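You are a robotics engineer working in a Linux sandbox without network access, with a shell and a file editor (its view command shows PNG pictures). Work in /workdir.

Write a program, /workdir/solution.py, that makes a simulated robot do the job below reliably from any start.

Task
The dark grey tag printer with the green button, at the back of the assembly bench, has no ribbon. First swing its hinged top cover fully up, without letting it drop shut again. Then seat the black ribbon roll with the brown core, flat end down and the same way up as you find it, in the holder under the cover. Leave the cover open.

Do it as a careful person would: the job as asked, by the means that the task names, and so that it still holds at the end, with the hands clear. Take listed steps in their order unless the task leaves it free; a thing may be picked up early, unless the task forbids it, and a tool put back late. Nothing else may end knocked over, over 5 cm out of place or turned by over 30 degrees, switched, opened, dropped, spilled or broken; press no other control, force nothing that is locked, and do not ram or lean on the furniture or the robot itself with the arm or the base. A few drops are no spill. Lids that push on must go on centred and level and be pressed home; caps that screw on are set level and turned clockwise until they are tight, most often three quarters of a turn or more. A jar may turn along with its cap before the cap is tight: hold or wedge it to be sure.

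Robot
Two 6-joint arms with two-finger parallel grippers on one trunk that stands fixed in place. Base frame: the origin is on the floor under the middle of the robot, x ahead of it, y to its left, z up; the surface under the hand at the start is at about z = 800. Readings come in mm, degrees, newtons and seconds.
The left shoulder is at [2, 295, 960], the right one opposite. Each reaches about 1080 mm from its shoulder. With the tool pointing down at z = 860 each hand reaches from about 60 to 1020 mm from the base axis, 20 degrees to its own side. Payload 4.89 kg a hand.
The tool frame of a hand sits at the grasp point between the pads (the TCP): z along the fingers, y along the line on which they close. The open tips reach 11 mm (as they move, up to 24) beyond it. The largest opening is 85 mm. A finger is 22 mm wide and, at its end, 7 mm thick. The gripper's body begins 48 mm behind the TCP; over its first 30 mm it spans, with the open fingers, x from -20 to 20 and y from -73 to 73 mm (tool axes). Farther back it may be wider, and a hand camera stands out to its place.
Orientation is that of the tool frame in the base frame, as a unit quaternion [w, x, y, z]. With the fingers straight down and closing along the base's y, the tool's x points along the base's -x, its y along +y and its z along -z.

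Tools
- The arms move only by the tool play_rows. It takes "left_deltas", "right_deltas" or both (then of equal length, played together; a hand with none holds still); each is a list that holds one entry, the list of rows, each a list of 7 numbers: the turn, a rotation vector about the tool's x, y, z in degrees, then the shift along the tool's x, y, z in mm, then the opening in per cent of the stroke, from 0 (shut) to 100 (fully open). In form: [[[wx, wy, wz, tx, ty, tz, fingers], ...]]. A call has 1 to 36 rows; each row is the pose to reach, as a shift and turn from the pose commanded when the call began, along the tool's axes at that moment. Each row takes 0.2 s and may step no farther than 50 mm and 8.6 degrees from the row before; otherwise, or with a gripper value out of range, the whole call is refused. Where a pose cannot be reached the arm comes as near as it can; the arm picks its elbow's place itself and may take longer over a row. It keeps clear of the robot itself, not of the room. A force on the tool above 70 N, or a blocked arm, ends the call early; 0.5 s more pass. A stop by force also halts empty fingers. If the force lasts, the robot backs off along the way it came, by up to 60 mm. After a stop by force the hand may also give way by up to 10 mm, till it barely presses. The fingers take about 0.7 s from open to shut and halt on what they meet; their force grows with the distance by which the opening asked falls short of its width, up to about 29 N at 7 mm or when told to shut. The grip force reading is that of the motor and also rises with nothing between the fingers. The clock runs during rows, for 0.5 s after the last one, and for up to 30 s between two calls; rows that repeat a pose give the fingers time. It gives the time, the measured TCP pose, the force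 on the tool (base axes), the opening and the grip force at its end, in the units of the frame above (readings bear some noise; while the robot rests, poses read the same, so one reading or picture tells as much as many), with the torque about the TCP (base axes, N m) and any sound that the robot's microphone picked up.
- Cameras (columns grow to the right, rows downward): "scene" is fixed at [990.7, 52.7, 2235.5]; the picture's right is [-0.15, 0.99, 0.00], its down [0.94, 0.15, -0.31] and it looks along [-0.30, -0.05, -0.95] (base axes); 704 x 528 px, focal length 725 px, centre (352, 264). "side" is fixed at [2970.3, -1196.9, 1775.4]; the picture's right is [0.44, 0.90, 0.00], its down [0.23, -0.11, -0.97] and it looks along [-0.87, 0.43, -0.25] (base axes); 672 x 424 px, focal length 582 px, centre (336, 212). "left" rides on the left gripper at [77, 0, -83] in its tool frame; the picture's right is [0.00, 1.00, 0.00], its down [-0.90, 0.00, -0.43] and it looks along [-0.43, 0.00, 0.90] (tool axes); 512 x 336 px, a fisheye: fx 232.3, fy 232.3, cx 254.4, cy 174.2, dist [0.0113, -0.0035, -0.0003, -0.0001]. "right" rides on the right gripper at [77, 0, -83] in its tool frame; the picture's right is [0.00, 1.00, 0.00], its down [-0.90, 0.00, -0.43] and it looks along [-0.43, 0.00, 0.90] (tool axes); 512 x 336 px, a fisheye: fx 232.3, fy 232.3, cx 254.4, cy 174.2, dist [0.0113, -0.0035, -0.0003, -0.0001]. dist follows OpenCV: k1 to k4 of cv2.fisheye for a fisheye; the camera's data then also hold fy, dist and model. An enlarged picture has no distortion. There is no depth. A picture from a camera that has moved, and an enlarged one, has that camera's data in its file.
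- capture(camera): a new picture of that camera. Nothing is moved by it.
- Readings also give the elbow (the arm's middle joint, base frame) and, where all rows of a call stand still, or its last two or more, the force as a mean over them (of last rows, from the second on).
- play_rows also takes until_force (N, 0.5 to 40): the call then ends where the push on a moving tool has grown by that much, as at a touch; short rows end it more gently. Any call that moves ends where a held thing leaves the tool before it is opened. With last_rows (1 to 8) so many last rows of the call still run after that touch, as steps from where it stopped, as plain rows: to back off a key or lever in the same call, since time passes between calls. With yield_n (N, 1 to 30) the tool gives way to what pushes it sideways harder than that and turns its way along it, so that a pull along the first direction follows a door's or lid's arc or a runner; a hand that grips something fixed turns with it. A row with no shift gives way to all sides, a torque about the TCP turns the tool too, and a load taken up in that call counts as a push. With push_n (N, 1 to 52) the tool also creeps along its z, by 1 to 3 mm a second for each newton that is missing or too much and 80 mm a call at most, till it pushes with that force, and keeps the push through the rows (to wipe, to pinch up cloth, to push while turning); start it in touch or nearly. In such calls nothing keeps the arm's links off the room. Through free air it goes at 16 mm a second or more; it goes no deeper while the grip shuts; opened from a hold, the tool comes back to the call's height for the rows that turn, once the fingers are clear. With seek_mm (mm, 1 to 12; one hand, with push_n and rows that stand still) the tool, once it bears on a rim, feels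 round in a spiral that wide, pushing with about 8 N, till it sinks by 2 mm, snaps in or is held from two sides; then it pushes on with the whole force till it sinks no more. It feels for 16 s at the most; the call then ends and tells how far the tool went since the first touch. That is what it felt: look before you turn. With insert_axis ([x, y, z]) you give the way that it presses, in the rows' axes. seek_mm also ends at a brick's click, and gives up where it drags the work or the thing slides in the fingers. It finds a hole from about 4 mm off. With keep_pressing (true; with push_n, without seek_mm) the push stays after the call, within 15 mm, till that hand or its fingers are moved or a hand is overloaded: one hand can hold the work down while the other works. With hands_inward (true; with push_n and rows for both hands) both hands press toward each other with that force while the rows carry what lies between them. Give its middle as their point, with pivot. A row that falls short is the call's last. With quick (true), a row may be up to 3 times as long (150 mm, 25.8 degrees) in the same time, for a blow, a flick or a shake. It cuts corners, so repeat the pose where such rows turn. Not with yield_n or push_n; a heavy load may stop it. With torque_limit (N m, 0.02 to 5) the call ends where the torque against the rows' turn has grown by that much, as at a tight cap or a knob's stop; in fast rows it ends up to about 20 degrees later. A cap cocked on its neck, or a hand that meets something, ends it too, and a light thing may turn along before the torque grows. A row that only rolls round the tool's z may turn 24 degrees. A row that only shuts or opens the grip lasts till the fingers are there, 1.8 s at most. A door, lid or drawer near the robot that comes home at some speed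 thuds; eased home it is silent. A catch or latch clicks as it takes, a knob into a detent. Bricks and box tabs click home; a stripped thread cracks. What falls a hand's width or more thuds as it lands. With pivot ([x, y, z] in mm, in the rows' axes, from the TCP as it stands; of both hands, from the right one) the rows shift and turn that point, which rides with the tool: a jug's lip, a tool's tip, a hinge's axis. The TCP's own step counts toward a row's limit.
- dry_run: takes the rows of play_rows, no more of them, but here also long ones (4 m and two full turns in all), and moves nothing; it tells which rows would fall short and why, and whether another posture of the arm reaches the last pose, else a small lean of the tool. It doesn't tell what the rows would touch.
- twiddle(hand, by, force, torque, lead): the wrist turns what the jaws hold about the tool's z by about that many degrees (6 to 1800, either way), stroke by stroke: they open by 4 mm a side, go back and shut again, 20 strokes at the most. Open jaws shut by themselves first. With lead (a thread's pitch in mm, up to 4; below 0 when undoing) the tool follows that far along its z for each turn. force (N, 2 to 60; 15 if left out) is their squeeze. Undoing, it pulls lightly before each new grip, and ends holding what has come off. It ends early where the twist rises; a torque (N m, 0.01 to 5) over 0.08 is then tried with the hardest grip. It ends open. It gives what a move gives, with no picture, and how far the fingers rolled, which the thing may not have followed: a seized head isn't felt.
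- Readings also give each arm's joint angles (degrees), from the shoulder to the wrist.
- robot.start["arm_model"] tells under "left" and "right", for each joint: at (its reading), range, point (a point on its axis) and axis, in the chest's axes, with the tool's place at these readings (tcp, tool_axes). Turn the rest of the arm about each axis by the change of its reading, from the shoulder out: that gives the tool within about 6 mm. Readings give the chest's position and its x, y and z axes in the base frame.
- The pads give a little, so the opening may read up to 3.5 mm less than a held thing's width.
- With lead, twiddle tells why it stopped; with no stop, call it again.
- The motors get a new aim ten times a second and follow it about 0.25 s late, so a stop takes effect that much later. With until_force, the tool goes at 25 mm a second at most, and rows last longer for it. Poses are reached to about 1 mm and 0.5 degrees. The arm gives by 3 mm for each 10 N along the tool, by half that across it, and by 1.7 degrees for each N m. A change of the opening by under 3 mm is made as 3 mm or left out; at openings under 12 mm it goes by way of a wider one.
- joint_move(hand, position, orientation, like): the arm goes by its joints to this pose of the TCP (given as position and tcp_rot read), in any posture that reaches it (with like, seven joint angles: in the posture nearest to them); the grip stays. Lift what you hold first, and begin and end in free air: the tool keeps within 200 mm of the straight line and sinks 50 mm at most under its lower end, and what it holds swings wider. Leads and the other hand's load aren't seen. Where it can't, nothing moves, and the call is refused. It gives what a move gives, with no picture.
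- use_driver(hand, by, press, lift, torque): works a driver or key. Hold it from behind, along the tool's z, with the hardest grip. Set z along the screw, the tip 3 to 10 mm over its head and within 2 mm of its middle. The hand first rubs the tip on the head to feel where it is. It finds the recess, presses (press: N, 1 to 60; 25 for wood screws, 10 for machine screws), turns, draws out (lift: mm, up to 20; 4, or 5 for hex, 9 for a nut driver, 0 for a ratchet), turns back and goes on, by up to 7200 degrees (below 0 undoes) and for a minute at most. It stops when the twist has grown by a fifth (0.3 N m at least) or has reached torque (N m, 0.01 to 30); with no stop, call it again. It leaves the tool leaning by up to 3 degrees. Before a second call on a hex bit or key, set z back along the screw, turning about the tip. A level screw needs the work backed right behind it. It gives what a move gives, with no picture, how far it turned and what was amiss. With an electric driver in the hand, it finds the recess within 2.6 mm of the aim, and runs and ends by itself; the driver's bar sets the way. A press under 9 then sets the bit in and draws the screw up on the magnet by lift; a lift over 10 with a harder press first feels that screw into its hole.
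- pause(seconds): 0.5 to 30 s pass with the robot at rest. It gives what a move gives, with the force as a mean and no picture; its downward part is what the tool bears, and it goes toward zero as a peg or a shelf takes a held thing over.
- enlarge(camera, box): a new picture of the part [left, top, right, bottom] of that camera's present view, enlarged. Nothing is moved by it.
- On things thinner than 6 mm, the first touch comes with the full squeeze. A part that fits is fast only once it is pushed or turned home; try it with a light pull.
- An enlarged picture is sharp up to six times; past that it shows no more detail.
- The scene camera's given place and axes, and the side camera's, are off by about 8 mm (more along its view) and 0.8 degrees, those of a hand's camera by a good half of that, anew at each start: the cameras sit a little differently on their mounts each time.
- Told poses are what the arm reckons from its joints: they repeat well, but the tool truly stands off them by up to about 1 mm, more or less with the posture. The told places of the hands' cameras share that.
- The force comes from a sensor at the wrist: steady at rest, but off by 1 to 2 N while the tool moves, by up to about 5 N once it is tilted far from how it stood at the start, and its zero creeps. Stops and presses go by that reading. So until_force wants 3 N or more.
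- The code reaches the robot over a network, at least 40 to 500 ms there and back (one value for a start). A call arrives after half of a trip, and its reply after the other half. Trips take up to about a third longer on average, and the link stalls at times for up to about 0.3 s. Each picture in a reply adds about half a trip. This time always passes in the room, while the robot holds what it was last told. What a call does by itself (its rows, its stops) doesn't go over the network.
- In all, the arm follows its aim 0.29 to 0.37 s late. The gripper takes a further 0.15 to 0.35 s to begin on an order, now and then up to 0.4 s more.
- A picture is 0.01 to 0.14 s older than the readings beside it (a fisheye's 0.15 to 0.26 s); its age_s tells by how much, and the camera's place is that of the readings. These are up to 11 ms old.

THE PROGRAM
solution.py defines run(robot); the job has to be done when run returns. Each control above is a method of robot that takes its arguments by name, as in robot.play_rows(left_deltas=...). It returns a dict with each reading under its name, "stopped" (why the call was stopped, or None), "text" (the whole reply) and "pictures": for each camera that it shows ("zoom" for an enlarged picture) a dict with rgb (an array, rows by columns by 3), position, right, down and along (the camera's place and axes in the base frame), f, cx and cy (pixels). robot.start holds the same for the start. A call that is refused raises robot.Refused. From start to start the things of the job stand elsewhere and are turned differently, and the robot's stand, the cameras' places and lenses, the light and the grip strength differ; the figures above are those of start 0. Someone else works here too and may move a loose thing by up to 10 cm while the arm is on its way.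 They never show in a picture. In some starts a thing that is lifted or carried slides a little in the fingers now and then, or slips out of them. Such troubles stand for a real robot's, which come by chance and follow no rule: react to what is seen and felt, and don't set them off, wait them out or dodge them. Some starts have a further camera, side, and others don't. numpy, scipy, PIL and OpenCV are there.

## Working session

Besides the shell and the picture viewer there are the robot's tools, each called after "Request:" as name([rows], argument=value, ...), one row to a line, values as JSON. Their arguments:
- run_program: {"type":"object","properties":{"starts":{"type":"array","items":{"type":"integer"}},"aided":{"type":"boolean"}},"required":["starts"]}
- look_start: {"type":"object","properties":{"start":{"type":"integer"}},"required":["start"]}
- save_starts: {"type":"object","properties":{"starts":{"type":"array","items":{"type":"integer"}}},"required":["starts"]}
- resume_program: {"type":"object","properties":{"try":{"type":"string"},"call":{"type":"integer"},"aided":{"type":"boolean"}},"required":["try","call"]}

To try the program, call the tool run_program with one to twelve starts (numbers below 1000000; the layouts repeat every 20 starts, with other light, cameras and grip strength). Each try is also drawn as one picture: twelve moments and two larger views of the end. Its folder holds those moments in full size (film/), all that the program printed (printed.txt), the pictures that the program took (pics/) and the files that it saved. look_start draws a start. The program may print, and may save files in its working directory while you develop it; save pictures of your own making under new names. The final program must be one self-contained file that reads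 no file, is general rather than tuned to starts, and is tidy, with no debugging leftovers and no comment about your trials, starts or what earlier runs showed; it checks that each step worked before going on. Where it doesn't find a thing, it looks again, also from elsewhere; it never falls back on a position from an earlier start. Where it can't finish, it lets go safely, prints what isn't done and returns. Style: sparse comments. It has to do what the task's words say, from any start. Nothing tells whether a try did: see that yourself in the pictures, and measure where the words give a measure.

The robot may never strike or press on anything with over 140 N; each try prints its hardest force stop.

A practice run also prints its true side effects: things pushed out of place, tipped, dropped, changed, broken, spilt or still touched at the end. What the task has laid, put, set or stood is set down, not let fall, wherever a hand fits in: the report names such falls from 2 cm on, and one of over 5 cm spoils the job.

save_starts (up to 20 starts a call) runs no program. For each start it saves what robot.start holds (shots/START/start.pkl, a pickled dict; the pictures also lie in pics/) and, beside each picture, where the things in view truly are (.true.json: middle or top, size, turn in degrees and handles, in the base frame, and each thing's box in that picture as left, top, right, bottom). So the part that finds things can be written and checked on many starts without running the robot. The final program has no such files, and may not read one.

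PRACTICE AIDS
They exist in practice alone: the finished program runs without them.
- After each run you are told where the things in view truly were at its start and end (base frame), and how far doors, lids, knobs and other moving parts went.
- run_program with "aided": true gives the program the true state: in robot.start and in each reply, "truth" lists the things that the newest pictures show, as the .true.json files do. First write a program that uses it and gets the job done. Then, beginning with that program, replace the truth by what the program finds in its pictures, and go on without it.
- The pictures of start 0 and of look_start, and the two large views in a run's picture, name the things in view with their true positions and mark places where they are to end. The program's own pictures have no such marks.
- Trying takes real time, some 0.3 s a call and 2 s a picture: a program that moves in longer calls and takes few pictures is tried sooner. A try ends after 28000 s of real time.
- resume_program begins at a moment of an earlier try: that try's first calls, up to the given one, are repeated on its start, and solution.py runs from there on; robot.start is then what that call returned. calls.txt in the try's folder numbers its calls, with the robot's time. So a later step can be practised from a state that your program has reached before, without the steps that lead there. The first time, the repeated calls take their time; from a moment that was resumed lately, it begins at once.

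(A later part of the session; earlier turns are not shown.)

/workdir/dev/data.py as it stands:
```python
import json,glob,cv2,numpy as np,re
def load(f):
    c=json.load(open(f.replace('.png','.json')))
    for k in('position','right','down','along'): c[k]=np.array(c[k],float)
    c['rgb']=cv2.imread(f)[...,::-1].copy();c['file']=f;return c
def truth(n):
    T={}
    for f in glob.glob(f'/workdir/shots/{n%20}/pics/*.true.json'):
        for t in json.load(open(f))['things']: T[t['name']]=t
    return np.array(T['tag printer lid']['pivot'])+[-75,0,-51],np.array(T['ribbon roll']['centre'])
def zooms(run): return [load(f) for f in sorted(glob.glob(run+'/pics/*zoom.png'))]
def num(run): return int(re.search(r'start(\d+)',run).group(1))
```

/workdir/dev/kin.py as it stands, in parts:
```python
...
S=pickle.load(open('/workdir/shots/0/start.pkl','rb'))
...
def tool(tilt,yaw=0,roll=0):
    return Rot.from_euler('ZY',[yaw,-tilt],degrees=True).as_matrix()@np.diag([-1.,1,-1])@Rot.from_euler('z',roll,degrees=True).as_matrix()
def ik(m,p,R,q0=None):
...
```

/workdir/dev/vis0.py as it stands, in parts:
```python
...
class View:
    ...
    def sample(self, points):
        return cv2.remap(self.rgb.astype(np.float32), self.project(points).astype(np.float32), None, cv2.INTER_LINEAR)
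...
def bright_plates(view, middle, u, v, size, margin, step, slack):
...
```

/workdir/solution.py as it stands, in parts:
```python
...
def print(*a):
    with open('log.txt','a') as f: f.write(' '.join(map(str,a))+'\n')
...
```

```bash
cd /workdir; cat runs/006_start0/solution.py 2>/dev/null || ls runs/006_start0; cat dev/meas2.py; cat dev/kin.py; cat dev/sheet.py
```

```text
import numpy as np, cv2, pickle
from scipy.spatial.transform import Rotation as Rot
def print(*a):
    with open('log.txt','a') as f: f.write(' '.join(map(str,a))+'\n')
np.set_printoptions(precision=1,suppress=True,linewidth=160)
def tool(tilt,yaw=0,roll=0):
    return Rot.from_euler('ZY',[yaw,-tilt],degrees=True).as_matrix()@np.diag([-1.,1,-1])@Rot.from_euler('z',roll,degrees=True).as_matrix()
def quat(q): return Rot.from_quat([q[1],q[2],q[3],q[0]]).as_matrix()
class Arm:
    def __init__(s,robot,side):
        s.r=robot;s.side=side;s.take(robot.start);s.cp,s.cR=s.p,s.R;s.open=min(100,s.gap/.85)
    def take(s,r):
        s.last=r;s.p=np.array(r[s.side+'_position']);s.R=quat(r[s.side+'_tcp_rot']);s.gap=r[s.side+'_finger_gap']
        s.f=np.array(r[s.side+'_contact_force'])
    def play(s,poses,**kw):
        for i in range(0,len(poses),36):
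            ch=poses[i:i+36]
            rows=[[*map(float,np.degrees(Rot.from_matrix(s.cR.T@R).as_rotvec())),*map(float,s.cR.T@(p-s.cp)),float(o)] for p,R,o in ch]
            r=s.r.play_rows(**{s.side+'_deltas':[rows]},**kw);s.take(r);s.open=ch[-1][2]
            print('t',r['time'],s.side,s.p,'err',s.p-ch[-1][0],'F',s.f,'T',r[s.side+'_wrist_torque'],'gap',s.gap,r[s.side+'_gripper_force'],r['stopped'],{k:v for k,v in r.items() if 'sound' in k or 'heard' in k})
            if r['stopped'] or np.linalg.norm(s.p-ch[-1][0])>15:
                s.cp,s.cR=s.p,s.R;print(r['text']);return r
            s.cp,s.cR=np.array(ch[-1][0],float),ch[-1][1]
        return r
    def go(s,p=None,R=None,o=None,step=35,turn=7,**kw):
        p=s.cp if p is None else np.array(p,float);R=s.cR if R is None else R;o=s.open if o is None else o
        w=Rot.from_matrix(s.cR.T@R).as_rotvec()
        n=int(max(1,np.ceil(np.linalg.norm(p-s.cp)/step),np.ceil(np.degrees(np.linalg.norm(w))/turn)))
        return s.play([(s.cp+(p-s.cp)*k/n,s.cR@Rot.from_rotvec(w*k/n).as_matrix(),o) for k in range(1,n+1)],**kw)
def truth(r,name):
    for t in r.get('truth',[]):
        if t['name']==name: return t
CAM=np.array([77,0,-83.]);ALONG=np.array([-.43,0,.903])
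def run(robot):
    lid=truth(robot.start,'tag printer lid');K=np.array(lid['handles'][0]);P=np.array(lid['pivot'])
    side,other,sg=('left','right',1) if P[1]>=0 else ('right','left',-1)
    L=Arm(robot,side);R=Arm(robot,other)
    S=P+[-75,0,-51]
    def look(tgt,T,d,h=120,cv=150):
        L.go(np.array(tgt)-T@ALONG*d-T@CAM,T,turn=8)
        return robot.enlarge(camera=side,box=[254-h,cv-h,254+h,cv+h])
    R.go([350,-400*sg,1250])
    look([880,0,950],tool(15),520)
    tg=S+[-35,-20,20]
    look(tg,tool(12),270)
    look(tg,tool(20,0,-90),270)
    L.go(R=tool(25),p=L.cp+[-50,0,0])
    L.go(R=tool(25,0,90*sg))
    look(tg,tool(30,0,180*sg),250)
    L.go(R=tool(25,0,90*sg))
    look(tg+[-20,0,0],tool(45),260)
    T=tool(70);G=K+[-4,0,6]
    L.go(G-T[:,2]*50,T,o=50)
    L.go(G,step=20)
    L.go(o=0)
    def ro(a,v): return P+Rot.from_euler('y',a,degrees=True).apply(v-P)
    L.play([(ro(a,G),tool(70-a),0) for a in [1,2,3,4,5,7,10,13,16,20,24,28,32,36,40]])
    L.go(o=50)
    L.go(L.cp-L.cR[:,2]*50)
    L.go([P[0]-230,P[1],1080],tool(60),o=0)
    T=tool(75)
    L.go([P[0]-230,P[1],1000],T)
    def tip(a,r): return P+Rot.from_euler('y',a,degrees=True).apply([-r,0,-2])-T[:,2]*24-T[:,0]*-11
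    L.go(tip(32,120))
    L.play([(tip(a,120-(a-32)*.25),T,0) for a in np.linspace(32,92,17)[1:]])
    L.go(tip(102,105),step=3,until_force=5)
    L.go([P[0]-150,P[1],1080],tool(45),o=100)
    robot.enlarge(camera=side,box=[126,40,386,300])
    L.go([P[0]-170,P[1],1100],tool(30,0,90*sg))
    T=tool(30,0,180*sg)
    L.go(S+[-30,0,130],T)
    robot.enlarge(camera=side,box=[134,30,374,270])
    r=robot.capture(camera='scene')
    c=np.array(truth(r,'ribbon roll')['centre'])
    L.go([S[0]-200,S[1],1100])
    for h in (200,90):
        L.go(c+[0,0,h]);r=robot.enlarge(camera=side,box=[134,40,374,280])
        t=truth(r,'ribbon roll') or truth(robot.capture(camera='scene'),'ribbon roll');c=np.array(t['centre']);print('ROLL',c)
    def rel(tag):
        r=robot.enlarge(camera=side,box=[154,120,354,320]);t=truth(r,'ribbon roll')
        print('REL',tag,t and (np.array(t['centre'])-L.p,t['tilt']),L.gap);return t and np.array(t['centre'])-L.p
    L.go(c+[-4,0,19],step=15);rel('open')
    L.go(o=0);rel('shut')
    L.go(L.cp+[0,0,180],step=20);rel('up')
    L.go(S+[-4,0,100],step=30);d=rel('over')
    if L.gap<40: L.go([450,300*sg,1250],tool(75,0,170*sg));return
    L.go([S[0]-d[0],S[1]-d[1],S[2]+20-d[2]+20],step=15);rel('low')
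    L.go(L.cp-[0,0,26],step=3,until_force=5);rel('down')
    L.go(o=78);rel('free')
    L.go(S+[-30,0,130],step=15);rel('end')
    L.go([450,300*sg,1250],tool(75,0,170*sg))
from data import *
import vis0
from vis0 import *
np.set_printoptions(precision=2,suppress=True,linewidth=160)
runs=sorted(glob.glob('/workdir/runs/007_*'))
M=[(np.array([20,0,53.]),Y,X,(60,16)),(np.array([-67,-95,-3.]),Y,X,(30,8)),(np.array([-107,10,-23.]),Y,Z,(94,22))]
obs=[]
for i,r in enumerate(runs):
    S,_=truth(num(r));Zs=zooms(r);row=''
    for k in range(2,10):
        v=View(Zs[k])
        for j,(c,u,w,size) in enumerate(M):
            n=np.cross(u,w);d=v.eye-S-c;d/=np.linalg.norm(d)
            if (d[2] if j<2 else -d[0])<0.3: row+='-';continue
            F=bright_plates(v,S+c,u,w,size,25,.25,.12)
            row+='+' if F else '0'
            if F:
                m=np.median([f[0] for f in F],0);a=np.median([f[1] for f in F],0);sz=np.median([f[2] for f in F],0)
                for s in(-1,1): obs.append((i,Zs[k],j,s,v.project(m+s*a*sz[0]/2),S,k))
        row+=' '
    print(r[-7:],row)
def res(x):
    out=[]
    for i,p,j,s,px,S,k in obs:
        v=View(p,x[12+6*i:18+6*i]);P=S+x[4*j:4*j+3]+Y*s*x[4*j+3]/2
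        out+=list((v.project(P)-px)/v.f*np.linalg.norm(P-v.eye)/.3)
    return np.r_[out,(x[12:].reshape(-1,6)/[5,5,5,.5,.5,.5]).ravel()]
x0=np.r_[np.ravel([[*m[0],m[3][0]] for m in M]),np.zeros(6*len(runs))]
r=least_squares(res,x0)
print(r.x[:12].reshape(3,4));print(r.x[12:].reshape(-1,6))
e=r.fun[:2*len(obs)].reshape(-1,2)*.3
for k in range(2,10):
    for j in range(3):
        m=[o[6]==k and o[2]==j for o in obs]
        if any(m): print(k,j,e[m].mean(0),e[m].std(0))
np.save('mounts.npy',r.x[12:].reshape(-1,6))
import pickle, numpy as np
from scipy.spatial.transform import Rotation as Rot
from scipy.optimize import least_squares
S=pickle.load(open('/workdir/shots/0/start.pkl','rb'))
def fk(m,q,pts=False):
    R=np.eye(3);t=np.zeros(3);P=[]
    for i in range(7):
        a=np.array(m['axis'][i]);p=np.array(m['point'][i])
        P.append(R@p+t+[0,0,960])
        if np.linalg.norm(a)<.5: continue
        Ri=Rot.from_rotvec(a/np.linalg.norm(a)*np.radians(q[i]-m['at'][i])).as_matrix()
        t=R@(p-Ri@p)+t;R=R@Ri
    p=R@np.array(m['tcp'])+t+[0,0,960];T=R@np.array(m['tool_axes']).T
    return (p,T,P) if pts else (p,T)
def tool(tilt,yaw=0,roll=0):
    return Rot.from_euler('ZY',[yaw,-tilt],degrees=True).as_matrix()@np.diag([-1.,1,-1])@Rot.from_euler('z',roll,degrees=True).as_matrix()
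def ik(m,p,R,q0=None):
    idx=[0,1,3,4,5,6];q0=np.array(m['at'] if q0 is None else q0,float)
    lo=np.array(m['range'])[idx,0];hi=np.array(m['range'])[idx,1]
    def f(x):
        q=q0.copy();q[idx]=x;a,B=fk(m,q)
        return np.r_[a-p,300*Rot.from_matrix(B@R.T).as_rotvec()]
    r=least_squares(f,np.clip(q0[idx],lo+1e-3,hi-1e-3),bounds=(lo,hi))
    q=q0.copy();q[idx]=r.x
    return q,np.linalg.norm(r.fun)
if __name__=='__main__':
    np.set_printoptions(precision=0,suppress=True,linewidth=150)
    m=S['arm_model']['left']
    for P in [(945,25,930),(945,25,1000),(945,-25,930),(890,25,972),(1060,25,1079),(1020,25,1110),(400,-200,825),(300,-200,825),(300,200,825)]:
        for tilt in (0,15,30,45,60,75,90):
            q,e=ik(m,np.array(P),tool(tilt))
            print(P,tilt,q,round(e,1))
import sys,cv2,glob,numpy as np
def sheet(fs,cols=4,s=400,out='/tmp/m.png'):
    ims=[]
    for f in fs:
        i=cv2.imread(f) if isinstance(f,str) else f
        k=s/max(i.shape[:2]);i=cv2.resize(i,None,fx=k,fy=k,interpolation=cv2.INTER_AREA)
        c=np.zeros((s,s,3),np.uint8);c[:i.shape[0],:i.shape[1]]=i[:s,:s]
        if isinstance(f,str): cv2.putText(c,f.split('/')[-3][-7:]+' '+f.split('/')[-1][:3],(3,12),0,.45,(0,255,255),1)
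        ims.append(c)
    while len(ims)%cols: ims.append(ims[0]*0)
    cv2.imwrite(out,np.vstack([np.hstack(ims[k:k+cols]) for k in range(0,len(ims),cols)]))
if __name__=='__main__':
    sheet(sys.argv[3:],int(sys.argv[1]),int(sys.argv[2]))
```

```bash
cd /workdir; python3 dev/sheet.py 5 330 $(ls runs/006_start0/pics/*zoom.png); ls runs/006_start0/pics; cat runs/006_start0/log.txt | cut -c1-220
```

```text
000_left.json
000_left.png
000_right.json
000_right.png
000_scene.json
000_scene.png
000_side.json
000_side.png
004_zoom.json
004_zoom.png
006_zoom.json
006_zoom.png
009_zoom.json
009_zoom.png
014_zoom.json
014_zoom.png
018_zoom.json
018_zoom.png
035_zoom.json
035_zoom.png
039_zoom.json
039_zoom.png
040_scene.json
040_scene.png
044_zoom.json
044_zoom.png
046_zoom.json
046_zoom.png
049_zoom.json
049_zoom.png
051_zoom.json
051_zoom.png
054_zoom.json
054_zoom.png
056_zoom.json
056_zoom.png
059_zoom.json
059_zoom.png
062_zoom.json
062_zoom.png
064_zoom.json
064_zoom.png
067_zoom.json
067_zoom.png
t 2.3 right [ 349.8 -399.9 1249.1] err [-0.2  0.1 -0.9] F [-0.3  0.2 -0.2] T [-0.03, -0.02, -0.01] gap 85.1 0.1 None {}
t 6.3 left [ 638.3    0.4 1285.8] err [-0.   0.4  0.4] F [-0.3 -0.4 -0.1] T [0.05, -0.05, 0.0] gap 85.1 0.0 None {}
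t 9.9 left [ 788.2    6.3 1072.8] err [-0.1  1.3  0.6] F [-0.5 -0.1  0.2] T [-0.01, -0.08, 0.01] gap 85.1 0.0 None {}
t 15.0 left [ 805.3  -33.6 1074.3] err [0.3 0.5 0.2] F [-0.3  0.   0.1] T [-0.01, -0.02, -0.02] gap 85.1 0.1 None {}
t 19.3 left [ 754.9  -34.1 1074.6] err [-0.1 -0.   0.5] F [-0.3 -0.5  0.2] T [0.08, -0.02, 0.03] gap 85.1 0.0 None {}
t 23.0 left [ 754.9  -33.8 1074.1] err [-0.1  0.3 -0. ] F [-0.8 -0.7  0.3] T [0.08, -0.08, 0.03] gap 85.1 0.1 None {}
t 26.6 left [ 815.1    5.5 1061.5] err [ 0.1  0.5 -0.4] F [-0.9 -0.6  0. ] T [0.07, -0.13, 0.02] gap 85.1 0.1 None {}
t 31.0 left [ 815.3    5.1 1062. ] err [0.3 0.1 0.1] F [-0.7 -0.1 -0.1] T [0.02, -0.1, -0.01] gap 85.1 0.1 None {}
t 34.5 left [ 708.1    5.4 1005.7] err [ 0.   0.4 -0. ] F [-1.2 -0.7  0.1] T [0.09, -0.14, 0.06] gap 85.1 0.0 None {}
t 37.2 left [789.1  25.7 995.8] err [0.1 0.7 0.7] F [-1.3 -0.7  0.6] T [0.04, -0.01, 0.06] gap 42.4 0.1 None {}
t 38.9 left [835.9  25.2 978.5] err [-0.1  0.2  0.5] F [-1.4 -1.1  0.2] T [0.07, -0.06, 0.09] gap 42.4 0.1 None {}
t 40.9 left [836.1  24.  978.2] err [ 0.1 -1.   0.2] F [-0.8 -4.   0.4] T [0.01, 0.04, -0.08] gap 16.3 28.6 None {}
t 44.9 left [ 881.2   24.1 1058.2] err [-1.6 -0.9 -0.3] F [-4.  -3.6 -1.4] T [0.0, 0.09, 0.03] gap 16.3 28.5 None {}
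t 47.2 left [ 881.3   24.1 1058.4] err [-1.5 -0.9 -0.1] F [-1.2 -0.5 -0.2] T [0.05, -0.17, 0.01] gap 42.9 0.1 None {}
t 48.7 left [ 858.1   25.3 1100.9] err [ 0.3  0.3 -0.9] F [-0.8  0.1 -0.3] T [-0.01, -0.12, -0.04] gap 42.9 0.1 None {}
t 50.9 left [ 739.1   25.8 1080.2] err [-0.9  0.8  0.2] F [-1.  -0.6  0.1] T [0.08, -0.07, 0.05] gap 0.0 23.5 None {}
t 52.7 left [739.7  25.5 999.9] err [-0.3  0.5 -0.1] F [-1.1 -0.8  0. ] T [0.05, -0.05, 0.08] gap 0.0 23.2 None {}
t 54.4 left [ 840.5   25.6 1011.8] err [-0.6  0.6  0.3] F [-1.2 -1.3  0.2] T [0.08, -0.02, 0.12] gap 0.0 23.0 None {}
t 58.8 left [ 945.    25.6 1055.2] err [-0.6  0.6  0.6] F [-2.8 -1.1  0.7] T [0.04, 0.0, 0.01] gap 0.0 18.9 None {}
t 61.1 left [ 956.2   25.3 1053.9] err [-7.6  0.3  1.2] F [-1.8 -1.5 -0.1] T [0.07, -0.07, 0.16] gap 0.0 18.6 stopped in row 7 (left hand): the force on the tool changed by as much as was asked; the commanded pose now li
time: 61.1
left_position: [956.2, 25.3, 1053.9]
left_tcp_rot: [0.609, -0.001, 0.793, 0.003]
left_contact_force: [-1.8, -1.5, -0.1]
left_wrist_torque: [0.07, -0.07, 0.16]
left_finger_gap: 0.0
left_gripper_force: 18.6
left_joint angles: [20.9, 60.5, 0.0, 51.9, 186.3, 110.4, 5.5]
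left_elbow: [402.9, 282.1, 1169.0]
right_position: [350.2, -399.9, 1249.3]
right_tcp_rot: [0.0, 0.001, 1.0, -0.001]
right_contact_force: [-0.2, -0.2, -0.3]
right_wrist_torque: [0.02, -0.04, 0.0]
right_finger_gap: 85.1
right_gripper_force: 0.0
right_joint angles: [-23.4, -28.2, 0.0, 94.7, 66.4, 90.1, -23.3]
right_elbow: [-121.9, -334.1, 1333.9]
left joints allow a turn about the tool's z of: [180.0, -170.0]
chest position: [0.1, 0.1, 960.1]
chest axes: [[1.0, 0.0, 0.0], [0.0, 1.0, 0.0], [0.0, 0.0, 1.0]]
stopped in row 7 (left hand): the force on the tool changed by as much as was asked; the commanded pose now lies on the row's line, as far along as the tool got
t 63.2 left [ 820.    26.2 1079.4] err [ 0.   1.2 -0.6] F [-0.9 -0.5  0.2] T [0.07, -0.09, 0.02] gap 85.1 0.1 None {}
t 67.5 left [ 800.2   25.5 1100.3] err [0.2 0.5 0.3] F [-0.6 -0.6  0. ] T [0.1, -0.09, 0.01] gap 85.1 0.0 None {}
t 71.4 left [ 865.1   25.3 1032.6] err [ 0.1  0.3 -0.4] F [-1.2 -0.1  0.2] T [0.01, -0.13, 0.01] gap 85.1 0.0 None {}
t 75.1 left [ 695.    26.7 1099.4] err [ 0.   1.7 -0.6] F [-0.7 -0.9  0. ] T [0.12, -0.09, 0.03] gap 85.1 0.2 None {}
t 77.6 left [ 491.    20.5 1020.2] err [0.  2.5 0.2] F [-0.5 -0.6 -0.3] T [0.09, -0.08, 0.04] gap 85.1 0.0 None {}
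ROLL [491.  18. 820.]
t 80.3 left [490.9  19.8 910.1] err [-0.1  1.8  0.1] F [-1.  -0.6  0.4] T [0.08, -0.11, 0.04] gap 85.1 0.1 None {}
ROLL [491.  18. 820.]
t 83.1 left [487.2  19.8 838.8] err [ 0.2  1.8 -0.2] F [-0.6 -0.3  0.4] T [0.03, -0.06, 0.01] gap 85.1 0.0 None {}
REL open (array([  3.8,  -1.8, -18.8]), 0) 85.1
t 86.3 left [487.1  19.8 839.1] err [0.1 1.8 0.1] F [-0.6  0.   0.4] T [-0.01, -0.04, -0.01] gap 54.1 28.2 None {}
REL shut (array([  3.9,   1.2, -19.1]), 0) 54.1
t 89.9 left [ 486.8   20.5 1019. ] err [-0.2  2.5  0. ] F [-0.6 -0.7 -1. ] T [0.07, -0.11, 0.02] gap 54.1 29.1 None {}
REL up (array([  4.2,   0.5, -19. ]), 0) 54.1
t 94.5 left [ 891.1   25.8 1002.4] err [ 0.1  0.8 -0.6] F [-0.6 -0.3 -0.7] T [0.03, -0.09, 0.0] gap 54.1 28.9 None {}
REL over (array([  3.9,   0.2, -19.4]), 0) 54.1
t 96.9 left [891.4  24.7 961.8] err [ 0.3 -0.1 -0.6] F [-1.  -0.2 -0.6] T [0.03, -0.1, 0.0] gap 54.1 28.9 None {}
REL low (array([  4.6,   0.3, -19.8]), 0) 54.1
t 100.6 left [891.5  24.7 942.5] err [ 0.4 -0.1  6.1] F [-0.6 -0.4  0.8] T [0.03, -0.13, 0.01] gap 54.1 28.9 stopped in row 9 (left hand): the force on the tool changed by as much as was asked; the commanded pose now lie
time: 100.6
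left_position: [891.5, 24.7, 942.5]
left_tcp_rot: [0.002, 0.966, -0.002, 0.259]
left_contact_force: [-0.6, -0.4, 0.8]
left_wrist_torque: [0.03, -0.13, 0.01]
left_finger_gap: 54.1
left_gripper_force: 28.9
left_joint angles: [19.5, 52.8, 0.0, 54.0, 135.3, 99.4, -163.0]
left_elbow: [377.1, 300.0, 1217.0]
right_position: [350.1, -399.9, 1249.3]
right_tcp_rot: [0.0, 0.001, 1.0, -0.001]
right_contact_force: [-0.7, 0.2, 0.0]
right_wrist_torque: [-0.02, -0.09, -0.01]
right_finger_gap: 85.1
right_gripper_force: 0.1
right_joint angles: [-23.4, -28.2, 0.0, 94.7, 66.4, 90.1, -23.3]
right_elbow: [-121.9, -334.1, 1333.9]
left joints allow a turn about the tool's z of: [10.0, -330.0]
chest position: [0.1, 0.1, 960.1]
chest axes: [[1.0, 0.0, 0.0], [0.0, 1.0, 0.0], [0.0, 0.0, 1.0]]
stopped in row 9 (left hand): the force on the tool changed by as much as was asked; the commanded pose now lies on the row's line, as far along as the tool got
REL down (array([  4.5,   1.3, -19.5]), 0) 54.1
t 103.0 left [891.6  24.8 942.4] err [ 0.1  0.1 -0.1] F [-0.5 -0.2  0.1] T [0.03, -0.06, 0.0] gap 66.9 0.0 None {}
REL free (array([  4.4,   1.2, -19.4]), 0) 66.9
t 106.2 left [ 864.9   25.5 1032.9] err [-0.1  0.5 -0.1] F [-0.4 -0.7 -0.2] T [0.1, -0.06, 0.01] gap 66.9 0.0 None {}
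REL end (array([  31.1,    0.5, -109.9]), 0) 66.9
t 111.2 left [ 449.5  300.5 1250. ] err [-0.5  0.5  0. ] F [-0.5 -1.2  0.4] T [0.08, 0.02, 0.12] gap 66.9 0.0 None {}
```

View /tmp/m.png

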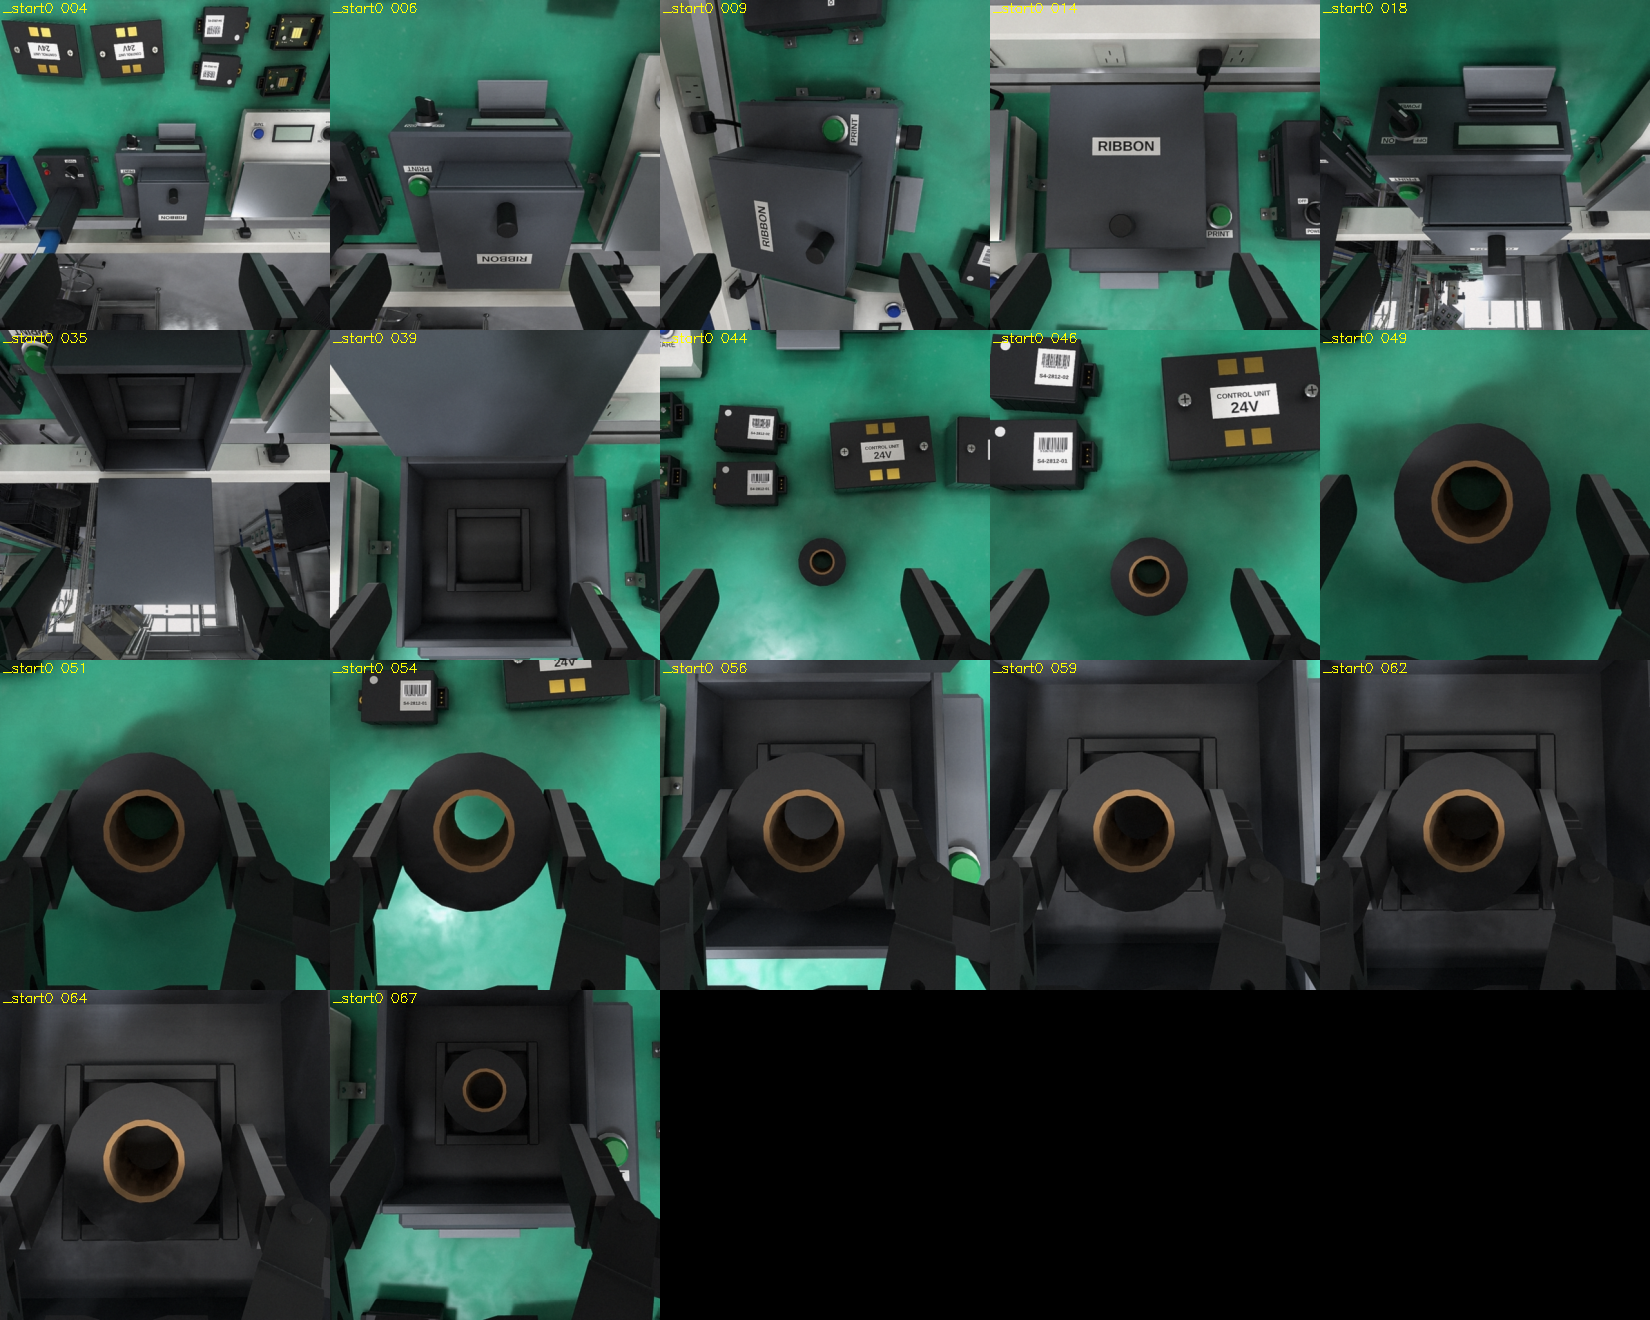

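View /workdir/start0/pics/000_scene.png

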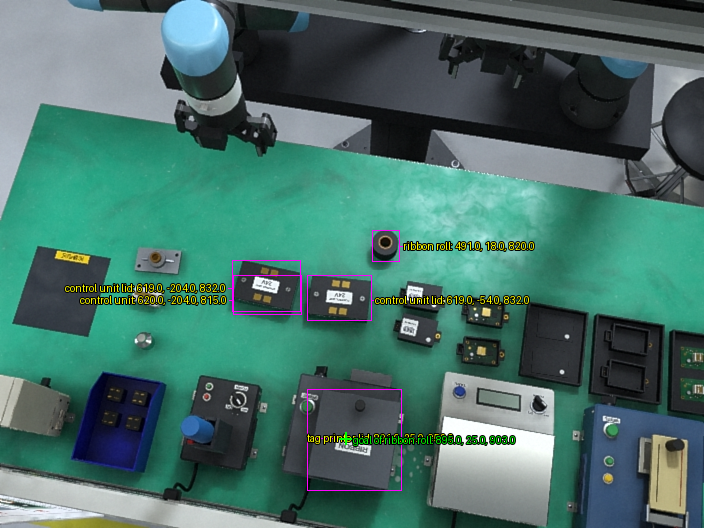

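```bash
cd /workdir/dev; cat > /tmp/reach.py <<'E'
import sys;sys.path.insert(0,'/workdir/dev')
from kin import *
from data import truth
np.set_printoptions(precision=0,suppress=True,linewidth=150)
m=S['arm_model']['left'];print(m['range'])
q0=[19.5, 52.8, 0.0, 54.0, 135.3, 99.4, -163.0]
for x in (250,300,400,550):
  for y in (-320,-200,-100,0,100,200,300):
    ok=[]
    for yaw in range(-90,121,15):
        good=True;q=q0
        for z in (1000,838):
            q,e=ik(m,np.array([x,y,z]),tool(30,yaw,180),q)
            good&=e<1
        ok.append(f'{yaw:4d}' if good else '   .')
    print(x,f'{y:5d}',''.join(ok))
for n in range(20): print(n,*truth(n))
E
python3 /tmp/reach.py; grep -h ROLL ../runs/006_start{21,22,31,32}/log.txt;  grep -h "REL open" ../runs/006_start{21,22,31,32}/log.txt
```

```text
[[-170.0, 170.0], [-95.0, 112.0], [0.0, 0.0], [2.0, 164.0], [-66.0, 273.0], [-170.0, 170.0], [-175.0, 175.0]]
250  -320    .   . -60 -45 -30 -15   0  15  30  45  60   .   .   .   .
250  -200    .   .   . -45 -30 -15   0  15  30  45  60  75  90 105 120
250  -100    .   .   . -45 -30 -15   0  15  30  45  60  75  90 105 120
250     0    .   .   .   . -30 -15   0  15  30  45  60  75  90 105 120
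250   100    .   .   .   . -30 -15   0  15  30  45  60  75  90 105 120
250   200    .   .   .   .   .   .   .  15  30  45  60  75  90 105 120
250   300    .   .   .   .   .   .   .   .   .   .  60  75  90 105 120
300  -320    .   .   . -45 -30 -15   0  15  30  45  60   .   .   .   .
300  -200    .   .   . -45 -30 -15   0  15  30  45  60  75  90 105 120
300  -100    .   .   . -45 -30 -15   0  15  30  45  60  75  90 105 120
300     0    .   .   .   . -30 -15   0  15  30  45  60  75  90 105 120
300   100    .   .   .   .   . -15   0  15  30  45  60  75  90 105 120
300   200    .   .   .   .   .   .   0  15  30  45  60  75  90 105 120
300   300    .   .   .   .   .   .   .   .   .  45  60  75  90 105 120
400  -320    .   .   . -45 -30 -15   0  15  30  45   .   .   .   .   .
400  -200    .   .   . -45 -30 -15   0  15  30  45  60  75  90 105 120
400  -100    .   .   .   . -30 -15   0  15  30  45  60  75  90 105 120
400     0    .   .   .   . -30 -15   0  15  30  45  60  75  90 105 120
400   100    .   .   .   .   . -15   0  15  30  45  60  75  90 105 120
400   200    .   .   .   .   .   .   0  15  30  45  60  75  90 105 120
400   300    .   .   .   .   .   .   .  15  30  45  60  75  90 105 120
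550  -320    .   .   .   . -30 -15   0  15  30   .   .   .   .   .   .
550  -200    .   .   .   . -30 -15   0  15  30  45  60  75   .   .   .
550  -100    .   .   .   . -30 -15   0  15  30  45  60  75  90 105 120
550     0    .   .   .   .   . -15   0  15  30  45  60  75  90 105 120
550   100    .   .   .   .   . -15   0  15  30  45  60  75  90 105 120
550   200    .   .   .   .   .   .   0  15  30  45  60  75  90 105 120
550   300    .   .   .   .   .   .   .  15  30  45  60  75  90 105 120
0 [895.  25. 903.] [491.  18. 820.]
1 [895. -25. 903.] [ 364. -121.  820.]
2 [895.  75. 903.] [383. 192. 820.]
3 [895.  25. 903.] [ 336. -210.  820.]
4 [895.  25. 903.] [ 380. -229.  820.]
5 [945.  25. 903.] [ 431. -225.  820.]
6 [845. -25. 903.] [ 343. -117.  820.]
7 [845. -25. 903.] [306.  81. 820.]
8 [945.  25. 903.] [407.  -7. 820.]
9 [845.  25. 903.] [320.  53. 820.]
10 [895.  25. 903.] [ 337. -178.  820.]
11 [945.  25. 903.] [ 420. -207.  820.]
12 [895. -25. 903.] [ 302. -191.  820.]
13 [895.  25. 903.] [405. 209. 820.]
14 [895.  25. 903.] [330. -76. 820.]
15 [945.  25. 903.] [469. -57. 820.]
16 [895.  25. 903.] [363.  19. 820.]
17 [895.  75. 903.] [ 398. -182.  820.]
18 [895.  25. 903.] [381. 129. 820.]
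19 [845.  25. 903.] [ 366. -158.  820.]
ROLL [ 364. -121.  820.]
ROLL [ 364. -121.  820.]
ROLL [383. 192. 820.]
ROLL [439. 171. 820.]
ROLL [ 420. -207.  820.]
ROLL [ 420. -207.  820.]
ROLL [ 302. -191.  820.]
ROLL [ 302. -191.  820.]
REL open (array([-25.4, -55.3, -31.5]), 0) 86.5
REL open (array([ 13.8,  -1.8, -18.7]), 0) 85.3
REL open (array([ 82.3,  -0.7, -18.4]), 0) 85.1
REL open (array([ 25.2, -92.6, -46.8]), 0) 85.1
```

```bash
cd /workdir/dev; cat > /tmp/t1.py <<'E'
import sys;sys.path.insert(0,'/workdir/dev')
from data import *
from vis0 import *
import time
np.set_printoptions(precision=1,suppress=True,linewidth=160)
fs=[f'/workdir/shots/{n}/pics/000_scene.png' for n in range(20)]+sorted(glob.glob('/workdir/runs/00[567]*/pics/000_scene.png'))
def lidscore(v,c,along):
    ax=np.cross(along,Z)
    g=np.array([(x,y) for x in (-45,-30,-18,18,30,45) for y in np.arange(-56,57,8) if abs(y)>20 or x>-40],float)
    px=v.sample((c+g[:,:1]*ax+g[:,1:]*along)[None])[0]
    lab=v.sample((c+np.linspace(-28,28,30)[:,None]*along)[None]+np.array([-6,0,6])[:,None,None]*ax).reshape(-1,3)
    grey=px.mean(1);m=np.median(grey)
    sat=np.median((px.max(1)-px.min(1))/(grey+10))
    return m,np.percentile(lab.mean(1),70),sat,np.percentile(np.abs(grey-m),80)/m
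for f in fs:
    n=int(re.search(r'(shots/|start)(\d+)',f).group(2));S,_=truth(n)
    v=View(load(f));t=time.time()
    F=bright_plates(v,np.array([850,0,955.]),Y,X,(60,16),500,1.0,.12)
    G=[]
    for c,a,s in F:
        for g in G:
            if np.linalg.norm(g[0][0]-c)<8: g.append((c,a,s));break
        else: G.append([(c,a,s)])
    print(n,round(time.time()-t,2),[(len(g),np.median([x[0] for x in g],0)[:2]-S[:2]-[15,0],np.round(lidscore(v,g[len(g)//2][0],g[len(g)//2][1]),2).tolist()) for g in G])
E
python3 /tmp/t1.py | sed 's/array//g'
```

```text
0 0.15 [(13, ([ 2. , 17.5]), [80.9800033569336, 226.77000427246094, 0.14000000059604645, 0.07999999821186066])]
1 0.11 [(13, ([-15.,  -5.]), [66.58999633789062, 230.6999969482422, 0.019999999552965164, 0.07999999821186066])]
2 0.12 [(1, ([-169.,   -3.]), [89.54000091552734, 72.04000091552734, 0.12999999523162842, 0.4099999964237213]), (1, ([-533.2, -390.8]), [101.37000274658203, 46.97999954223633, 0.05999999865889549, 0.25999999046325684]), (1, ([-478.9, -565.2]), [103.2300033569336, 58.310001373291016, 0.05000000074505806, 0.25]), (1, ([-124.5, -414.6]), [68.58000183105469, 58.93000030517578, 0.8899999856948853, 0.7699999809265137]), (8, ([-325.5, -575. ]), [69.54000091552734, 181.0399932861328, 0.1599999964237213, 0.8399999737739563]), (9, ([ 6.9, -9.5]), [95.94999694824219, 243.88999938964844, 0.11999999731779099, 0.029999999329447746])]
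3 0.11 [(13, ([9., 4.]), [78.91000366210938, 248.08999633789062, 0.03999999910593033, 0.05999999865889549])]
4 0.12 [(1, ([-275.3, -530. ]), [82.30000305175781, 188.5800018310547, 0.03999999910593033, 0.7200000286102295]), (18, ([-11. ,   5.2]), [94.94999694824219, 255.0, 0.019999999552965164, 0.03999999910593033]), (3, ([-83.5, 492.1]), [92.0, 151.27999877929688, 0.41999998688697815, 0.9700000286102295]), (1, ([-141.5,  248. ]), [187.08999633789062, 162.0, 0.07999999821186066, 0.25])]
5 0.11 [(2, ([-608. , -419.6]), [95.20999908447266, 113.13999938964844, 0.15000000596046448, 0.6899999976158142]), (15, ([-11.5, -11.5]), [77.27999877929688, 243.1300048828125, 0.029999999329447746, 0.03999999910593033])]
6 0.11 [(1, ([-419. ,  118.3]), [109.12000274658203, 52.47999954223633, 0.09000000357627869, 0.9100000262260437]), (1, ([-432.4, -430.5]), [98.72000122070312, 50.06999969482422, 0.07999999821186066, 0.3499999940395355]), (3, ([-379.4, -252. ]), [54.72999954223633, 119.01000213623047, 0.09000000357627869, 1.0399999618530273]), (19, ([-19. ,   2.5]), [83.19999694824219, 253.44000244140625, 0.019999999552965164, 0.05000000074505806])]
7 0.1 [(1, ([-226.5,   32. ]), [85.91999816894531, 115.0, 0.6299999952316284, 0.44999998807907104]), (9, ([-20.5,   9.5]), [71.73999786376953, 223.5800018310547, 0.029999999329447746, 0.05000000074505806])]
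8 0.1 [(13, ([-28.5,  -4.5]), [75.25, 225.08999633789062, 0.07000000029802322, 0.05000000074505806])]
9 0.1 [(1, ([ 360.6, -520.1]), [68.62000274658203, 100.7300033569336, 0.07999999821186066, 0.2199999988079071]), (10, ([ -5.5, -24. ]), [71.83999633789062, 219.57000732421875, 0.029999999329447746, 0.019999999552965164]), (1, ([-219.7,  -26. ]), [77.70999908447266, 100.5199966430664, 0.6600000262260437, 0.5199999809265137]), (1, ([-299.7, -102.8]), [84.19999694824219, 118.05999755859375, 0.6100000143051147, 0.6800000071525574])]
10 0.09 [(1, ([ 17.5, 121. ]), [82.76000213623047, 59.400001525878906, 0.6100000143051147, 0.8799999952316284]), (12, ([-3.5,  0.5]), [111.5999984741211, 255.0, 0.03999999910593033, 0.05000000074505806]), (2, ([-138.5,  227.8]), [238.72000122070312, 221.47000122070312, 0.05000000074505806, 0.18000000715255737])]
11 0.09 [(12, ([ 3.5, -1.5]), [72.05000305175781, 223.1300048828125, 0.12999999523162842, 0.029999999329447746]), (3, ([-300. , -527.5]), [57.45000076293945, 147.08999633789062, 0.18000000715255737, 0.9599999785423279])]
12 0.09 [(1, ([-219.5,    5. ]), [85.55999755859375, 113.25, 0.6299999952316284, 0.4399999976158142]), (11, ([ 2.5, -0. ]), [79.7300033569336, 247.47999572753906, 0.03999999910593033, 0.03999999910593033])]
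13 0.11 [(1, ([-315.4,   26.8]), [112.97000122070312, 39.84000015258789, 0.20999999344348907, 0.6600000262260437]), (19, ([ 0. , -7.5]), [80.62000274658203, 249.83999633789062, 0.15000000596046448, 0.05999999865889549]), (1, ([-145. ,    9.6]), [93.19999694824219, 91.08000183105469, 0.6899999976158142, 0.27000001072883606]), (1, ([-129. ,  225.5]), [182.5800018310547, 147.36000061035156, 0.05000000074505806, 0.4399999976158142])]
14 0.1 [(17, ([-5., 13.]), [77.93000030517578, 249.83999633789062, 0.009999999776482582, 0.07999999821186066]), (7, ([-319.5, -504.5]), [72.38999938964844, 187.6199951171875, 0.03999999910593033, 0.9200000166893005])]
15 0.11 [(11, ([-266.9, -528.5]), [72.6500015258789, 191.83999633789062, 0.05999999865889549, 0.8199999928474426]), (18, ([-12. ,  10.5]), [89.87000274658203, 251.6300048828125, 0.029999999329447746, 0.05999999865889549]), (1, ([-152.5,  249. ]), [178.66000366210938, 159.8300018310547, 0.10000000149011612, 0.4699999988079071])]
16 0.1 [(16, ([ 6.5, -1. ]), [79.26000213623047, 244.83999633789062, 0.019999999552965164, 0.07999999821186066])]
17 0.12 [(1, ([-222.,   15.]), [93.25, 72.30000305175781, 0.7699999809265137, 0.4099999964237213]), (7, ([-333.4, -551. ]), [64.01000213623047, 161.5, 0.05000000074505806, 0.8500000238418579]), (1, ([-207.5,   15. ]), [66.19999694824219, 101.66000366210938, 0.5699999928474426, 0.6100000143051147]), (3, ([-521.5, -294.5]), [98.83000183105469, 128.9199981689453, 0.5400000214576721, 0.6399999856948853]), (14, ([-8. , 14.5]), [73.02999877929688, 226.92999267578125, 0.029999999329447746, 0.07000000029802322])]
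18 0.13 [(14, ([-19. , -16.5]), [116.9800033569336, 255.0, 0.07000000029802322, 0.07000000029802322]), (2, ([-147.5,  213.8]), [185.50999450683594, 150.8000030517578, 0.07000000029802322, 0.3700000047683716])]
19 0.08 [(1, ([ 346.5, -535.4]), [76.97000122070312, 69.29000091552734, 0.23000000417232513, 0.6200000047683716]), (1, ([-424.5, -183.5]), [45.31999969482422, 101.94000244140625, 0.20999999344348907, 0.5400000214576721]), (7, ([-6.2, 18. ]), [73.0, 200.3699951171875, 0.07999999821186066, 0.029999999329447746])]
0 0.09 [(13, ([ 2. , 17.5]), [80.9800033569336, 226.77000427246094, 0.14000000059604645, 0.07999999821186066])]
1 0.11 [(13, ([-15.,  -5.]), [66.58999633789062, 230.6999969482422, 0.019999999552965164, 0.07999999821186066])]
13 0.11 [(1, ([-315.4,   26.8]), [112.97000122070312, 39.84000015258789, 0.20999999344348907, 0.6600000262260437]), (19, ([ 0. , -7.5]), [80.62000274658203, 249.83999633789062, 0.15000000596046448, 0.05999999865889549]), (1, ([-145. ,    9.6]), [93.19999694824219, 91.08000183105469, 0.6899999976158142, 0.27000001072883606]), (1, ([-129. ,  225.5]), [182.5800018310547, 147.36000061035156, 0.05000000074505806, 0.4399999976158142])]
19 0.08 [(1, ([ 346.5, -535.4]), [76.97000122070312, 69.29000091552734, 0.23000000417232513, 0.6200000047683716]), (1, ([-424.5, -183.5]), [45.31999969482422, 101.94000244140625, 0.20999999344348907, 0.5400000214576721]), (7, ([-6.2, 18. ]), [73.0, 200.3699951171875, 0.07999999821186066, 0.029999999329447746])]
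2 0.12 [(1, ([-169.,   -3.]), [89.54000091552734, 72.04000091552734, 0.12999999523162842, 0.4099999964237213]), (1, ([-533.2, -390.8]), [101.37000274658203, 46.97999954223633, 0.05999999865889549, 0.25999999046325684]), (1, ([-478.9, -565.2]), [103.2300033569336, 58.310001373291016, 0.05000000074505806, 0.25]), (1, ([-124.5, -414.6]), [68.58000183105469, 58.93000030517578, 0.8899999856948853, 0.7699999809265137]), (8, ([-325.5, -575. ]), [69.54000091552734, 181.0399932861328, 0.1599999964237213, 0.8399999737739563]), (9, ([ 6.9, -9.5]), [95.94999694824219, 243.88999938964844, 0.11999999731779099, 0.029999999329447746])]
5 0.11 [(2, ([-608. , -419.6]), [95.20999908447266, 113.13999938964844, 0.15000000596046448, 0.6899999976158142]), (15, ([-11.5, -11.5]), [77.27999877929688, 243.1300048828125, 0.029999999329447746, 0.03999999910593033])]
0 0.09 [(13, ([ 2. , 17.5]), [80.9800033569336, 226.77000427246094, 0.14000000059604645, 0.07999999821186066])]
21 0.11 [(16, ([-22.9,   9. ]), [71.66000366210938, 237.0, 0.07999999821186066, 0.05000000074505806])]
22 0.09 [(1, ([-446. , -392.3]), [97.37999725341797, 47.810001373291016, 0.09000000357627869, 0.3499999940395355]), (1, ([-44. , 129.5]), [112.25, 60.849998474121094, 0.25, 0.28999999165534973]), (1, ([-189.5,   11. ]), [70.45999908447266, 93.70999908447266, 0.6299999952316284, 0.3799999952316284]), (8, ([-310.8, -555.5]), [128.7899932861328, 183.52000427246094, 0.30000001192092896, 0.5199999809265137]), (12, ([3.7, 2. ]), [87.81999969482422, 246.9499969482422, 0.019999999552965164, 0.03999999910593033]), (1, ([-560. , -487.5]), [104.66000366210938, 225.97999572753906, 0.09000000357627869, 1.0099999904632568])]
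25 0.11 [(17, ([ 1., 12.]), [94.37000274658203, 254.16000366210938, 0.09000000357627869, 0.05000000074505806])]
27 0.1 [(17, ([-10. ,   0.5]), [82.05999755859375, 252.22000122070312, 0.11999999731779099, 0.029999999329447746])]
31 0.09 [(1, ([-166.,   23.]), [70.66000366210938, 84.22000122070312, 0.5899999737739563, 0.3700000047683716]), (15, ([ 4., -8.]), [78.06999969482422, 245.47999572753906, 0.05000000074505806, 0.029999999329447746])]
32 0.09 [(9, ([14. , -5.5]), [66.76000213623047, 207.0399932861328, 0.09000000357627869, 0.07000000029802322])]
39 0.1 [(1, ([-188.9, -409.3]), [128.77999877929688, 111.91000366210938, 0.8199999928474426, 0.12999999523162842]), (16, ([0.5, 6.7]), [93.86000061035156, 248.61000061035156, 0.029999999329447746, 0.11999999731779099]), (2, ([-82.7, 486.9]), [94.97000122070312, 135.3800048828125, 0.41999998688697815, 0.6600000262260437]), (1, ([-137.5,  225.5]), [197.8800048828125, 176.1300048828125, 0.10000000149011612, 0.20000000298023224])]
43 0.1 [(1, ([-501. ,   88.6]), [114.94999694824219, 51.209999084472656, 0.05000000074505806, 0.49000000953674316]), (17, ([26.5,  0. ]), [92.70999908447266, 251.80999755859375, 0.03999999910593033, 0.07000000029802322])]
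46 0.12 [(5, ([-465.5, -180.5]), [113.02999877929688, 148.75, 0.75, 0.6700000166893005]), (16, ([-14.8,   5.5]), [83.43000030517578, 250.55999755859375, 0.05999999865889549, 0.10000000149011612])]
48 0.1 [(9, ([-5., -3.]), [84.22000122070312, 220.05999755859375, 0.019999999552965164, 0.05000000074505806])]
57 0.1 [(14, ([  9.5, -12.5]), [70.45999908447266, 222.85000610351562, 0.029999999329447746, 0.05999999865889549]), (6, ([-298. , -567.5]), [64.56999969482422, 163.97999572753906, 0.09000000357627869, 0.8399999737739563])]
```

```bash
cd /workdir; cat solution.py | sed -n 30,100p; python3 dev/sheet.py 7 260 $(for r in runs/007_*; do ls $r/pics/*zoom.png | sed -n 11,17p; done)
```

```text
def truth(r,name):
    for t in r.get('truth',[]):
        if t['name']==name: return t

CAM=np.array([77,0,-83.]);ALONG=np.array([-.43,0,.903])
def run(robot):
    lid=truth(robot.start,'tag printer lid');K=np.array(lid['handles'][0]);P=np.array(lid['pivot'])
    side,other,sg=('left','right',1) if P[1]>=0 else ('right','left',-1)
    robot.enlarge(camera='scene',box=[0,0,352,264])
    L=Arm(robot,side);R=Arm(robot,other)
    S=P+[-75,0,-51]
    def shot(h=120,cv=150):
        robot.pause(seconds=0.6);return robot.enlarge(camera=side,box=[254-h,max(0,cv-h),254+h,min(336,cv+h)])
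    def look(tgt,T,d,h=120,cv=150):
        L.go(np.array(tgt)-T@ALONG*d-T@CAM,T,turn=8);shot(h,cv)
    R.go([330,-600*sg,1250])
    look([880,0,950],tool(15),520,250,170)
    tg=S+[-35,-20,20]
    look(tg,tool(12),400,80)
    look(tg,tool(12),270)
    look(tg,tool(20,0,-90),270)
    look(tg,tool(20,0,-90),380,90)
    L.go(R=tool(25),p=L.cp+[-50,0,-50])
    L.go(R=tool(25,0,90*sg))
    look(tg+[0,-20,0],tool(35,0,180*sg),250)
    look(tg+[0,-20,0],tool(55,0,180*sg),330,100)
    L.go(R=tool(40,0,90*sg))
    look(tg+[-20,0,0],tool(30),260)
    look(tg+[-40,0,-10],tool(35),210)
    T=tool(70);G=K+[-4,0,6]
    L.go(G-T[:,2]*90,T,o=50)
    L.go(G,step=20)
    L.go(o=0)
    def ro(a,v): return P+Rot.from_euler('y',a,degrees=True).apply(v-P)
    L.play([(ro(a,G),tool(70-a),0) for a in [1,2,3,4,5,7,10,13,16,20,24,28,32,36,40]])
    L.go(o=100)
    L.go(L.cp-L.cR[:,2]*50)
    L.go([P[0]-230,P[1],1100],tool(45));shot()
    L.go([P[0]-230,P[1],1060],tool(60));shot()
    T=tool(75)
    L.go([P[0]-230,P[1],1000],T,o=0)
    def tip(a,r): return P+Rot.from_euler('y',a,degrees=True).apply([-r,0,-2])-T[:,2]*24-T[:,0]*-11
    L.go(tip(32,120))
    L.play([(tip(a,120-(a-32)*.25),T,0) for a in np.linspace(32,92,17)[1:]])
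    L.go(tip(102,105),step=3,until_force=5)
    L.go([P[0]-160,P[1],1100],tool(40),o=100);shot()
    look(S,tool(15),250)
    L.go([P[0]-170,P[1],1100],tool(30,0,90*sg))
    look(S,tool(25,0,90*sg),280)
    T=tool(30,0,180*sg)
    L.go(S+[-80,0,190],T)
    L.go(S+[-30,0,130],T);shot()
    L.go(S+[-4,0,80],T);shot()
    L.go(S+[-80,0,190],T)
    r=robot.dry_run(**{side+'_deltas':[[[0,0,0,0,0,100,100],[0,0,0,0,0,400,100]]]});print({k:v for k,v in r.items() if k!='truth'})
    r=robot.dry_run(**{side+'_deltas':[[[0,0,0,0,0,-100,100]]]});print({k:v for k,v in r.items() if k!='truth'})
    L.go([450,300*sg,1250],tool(75,0,170*sg))
```

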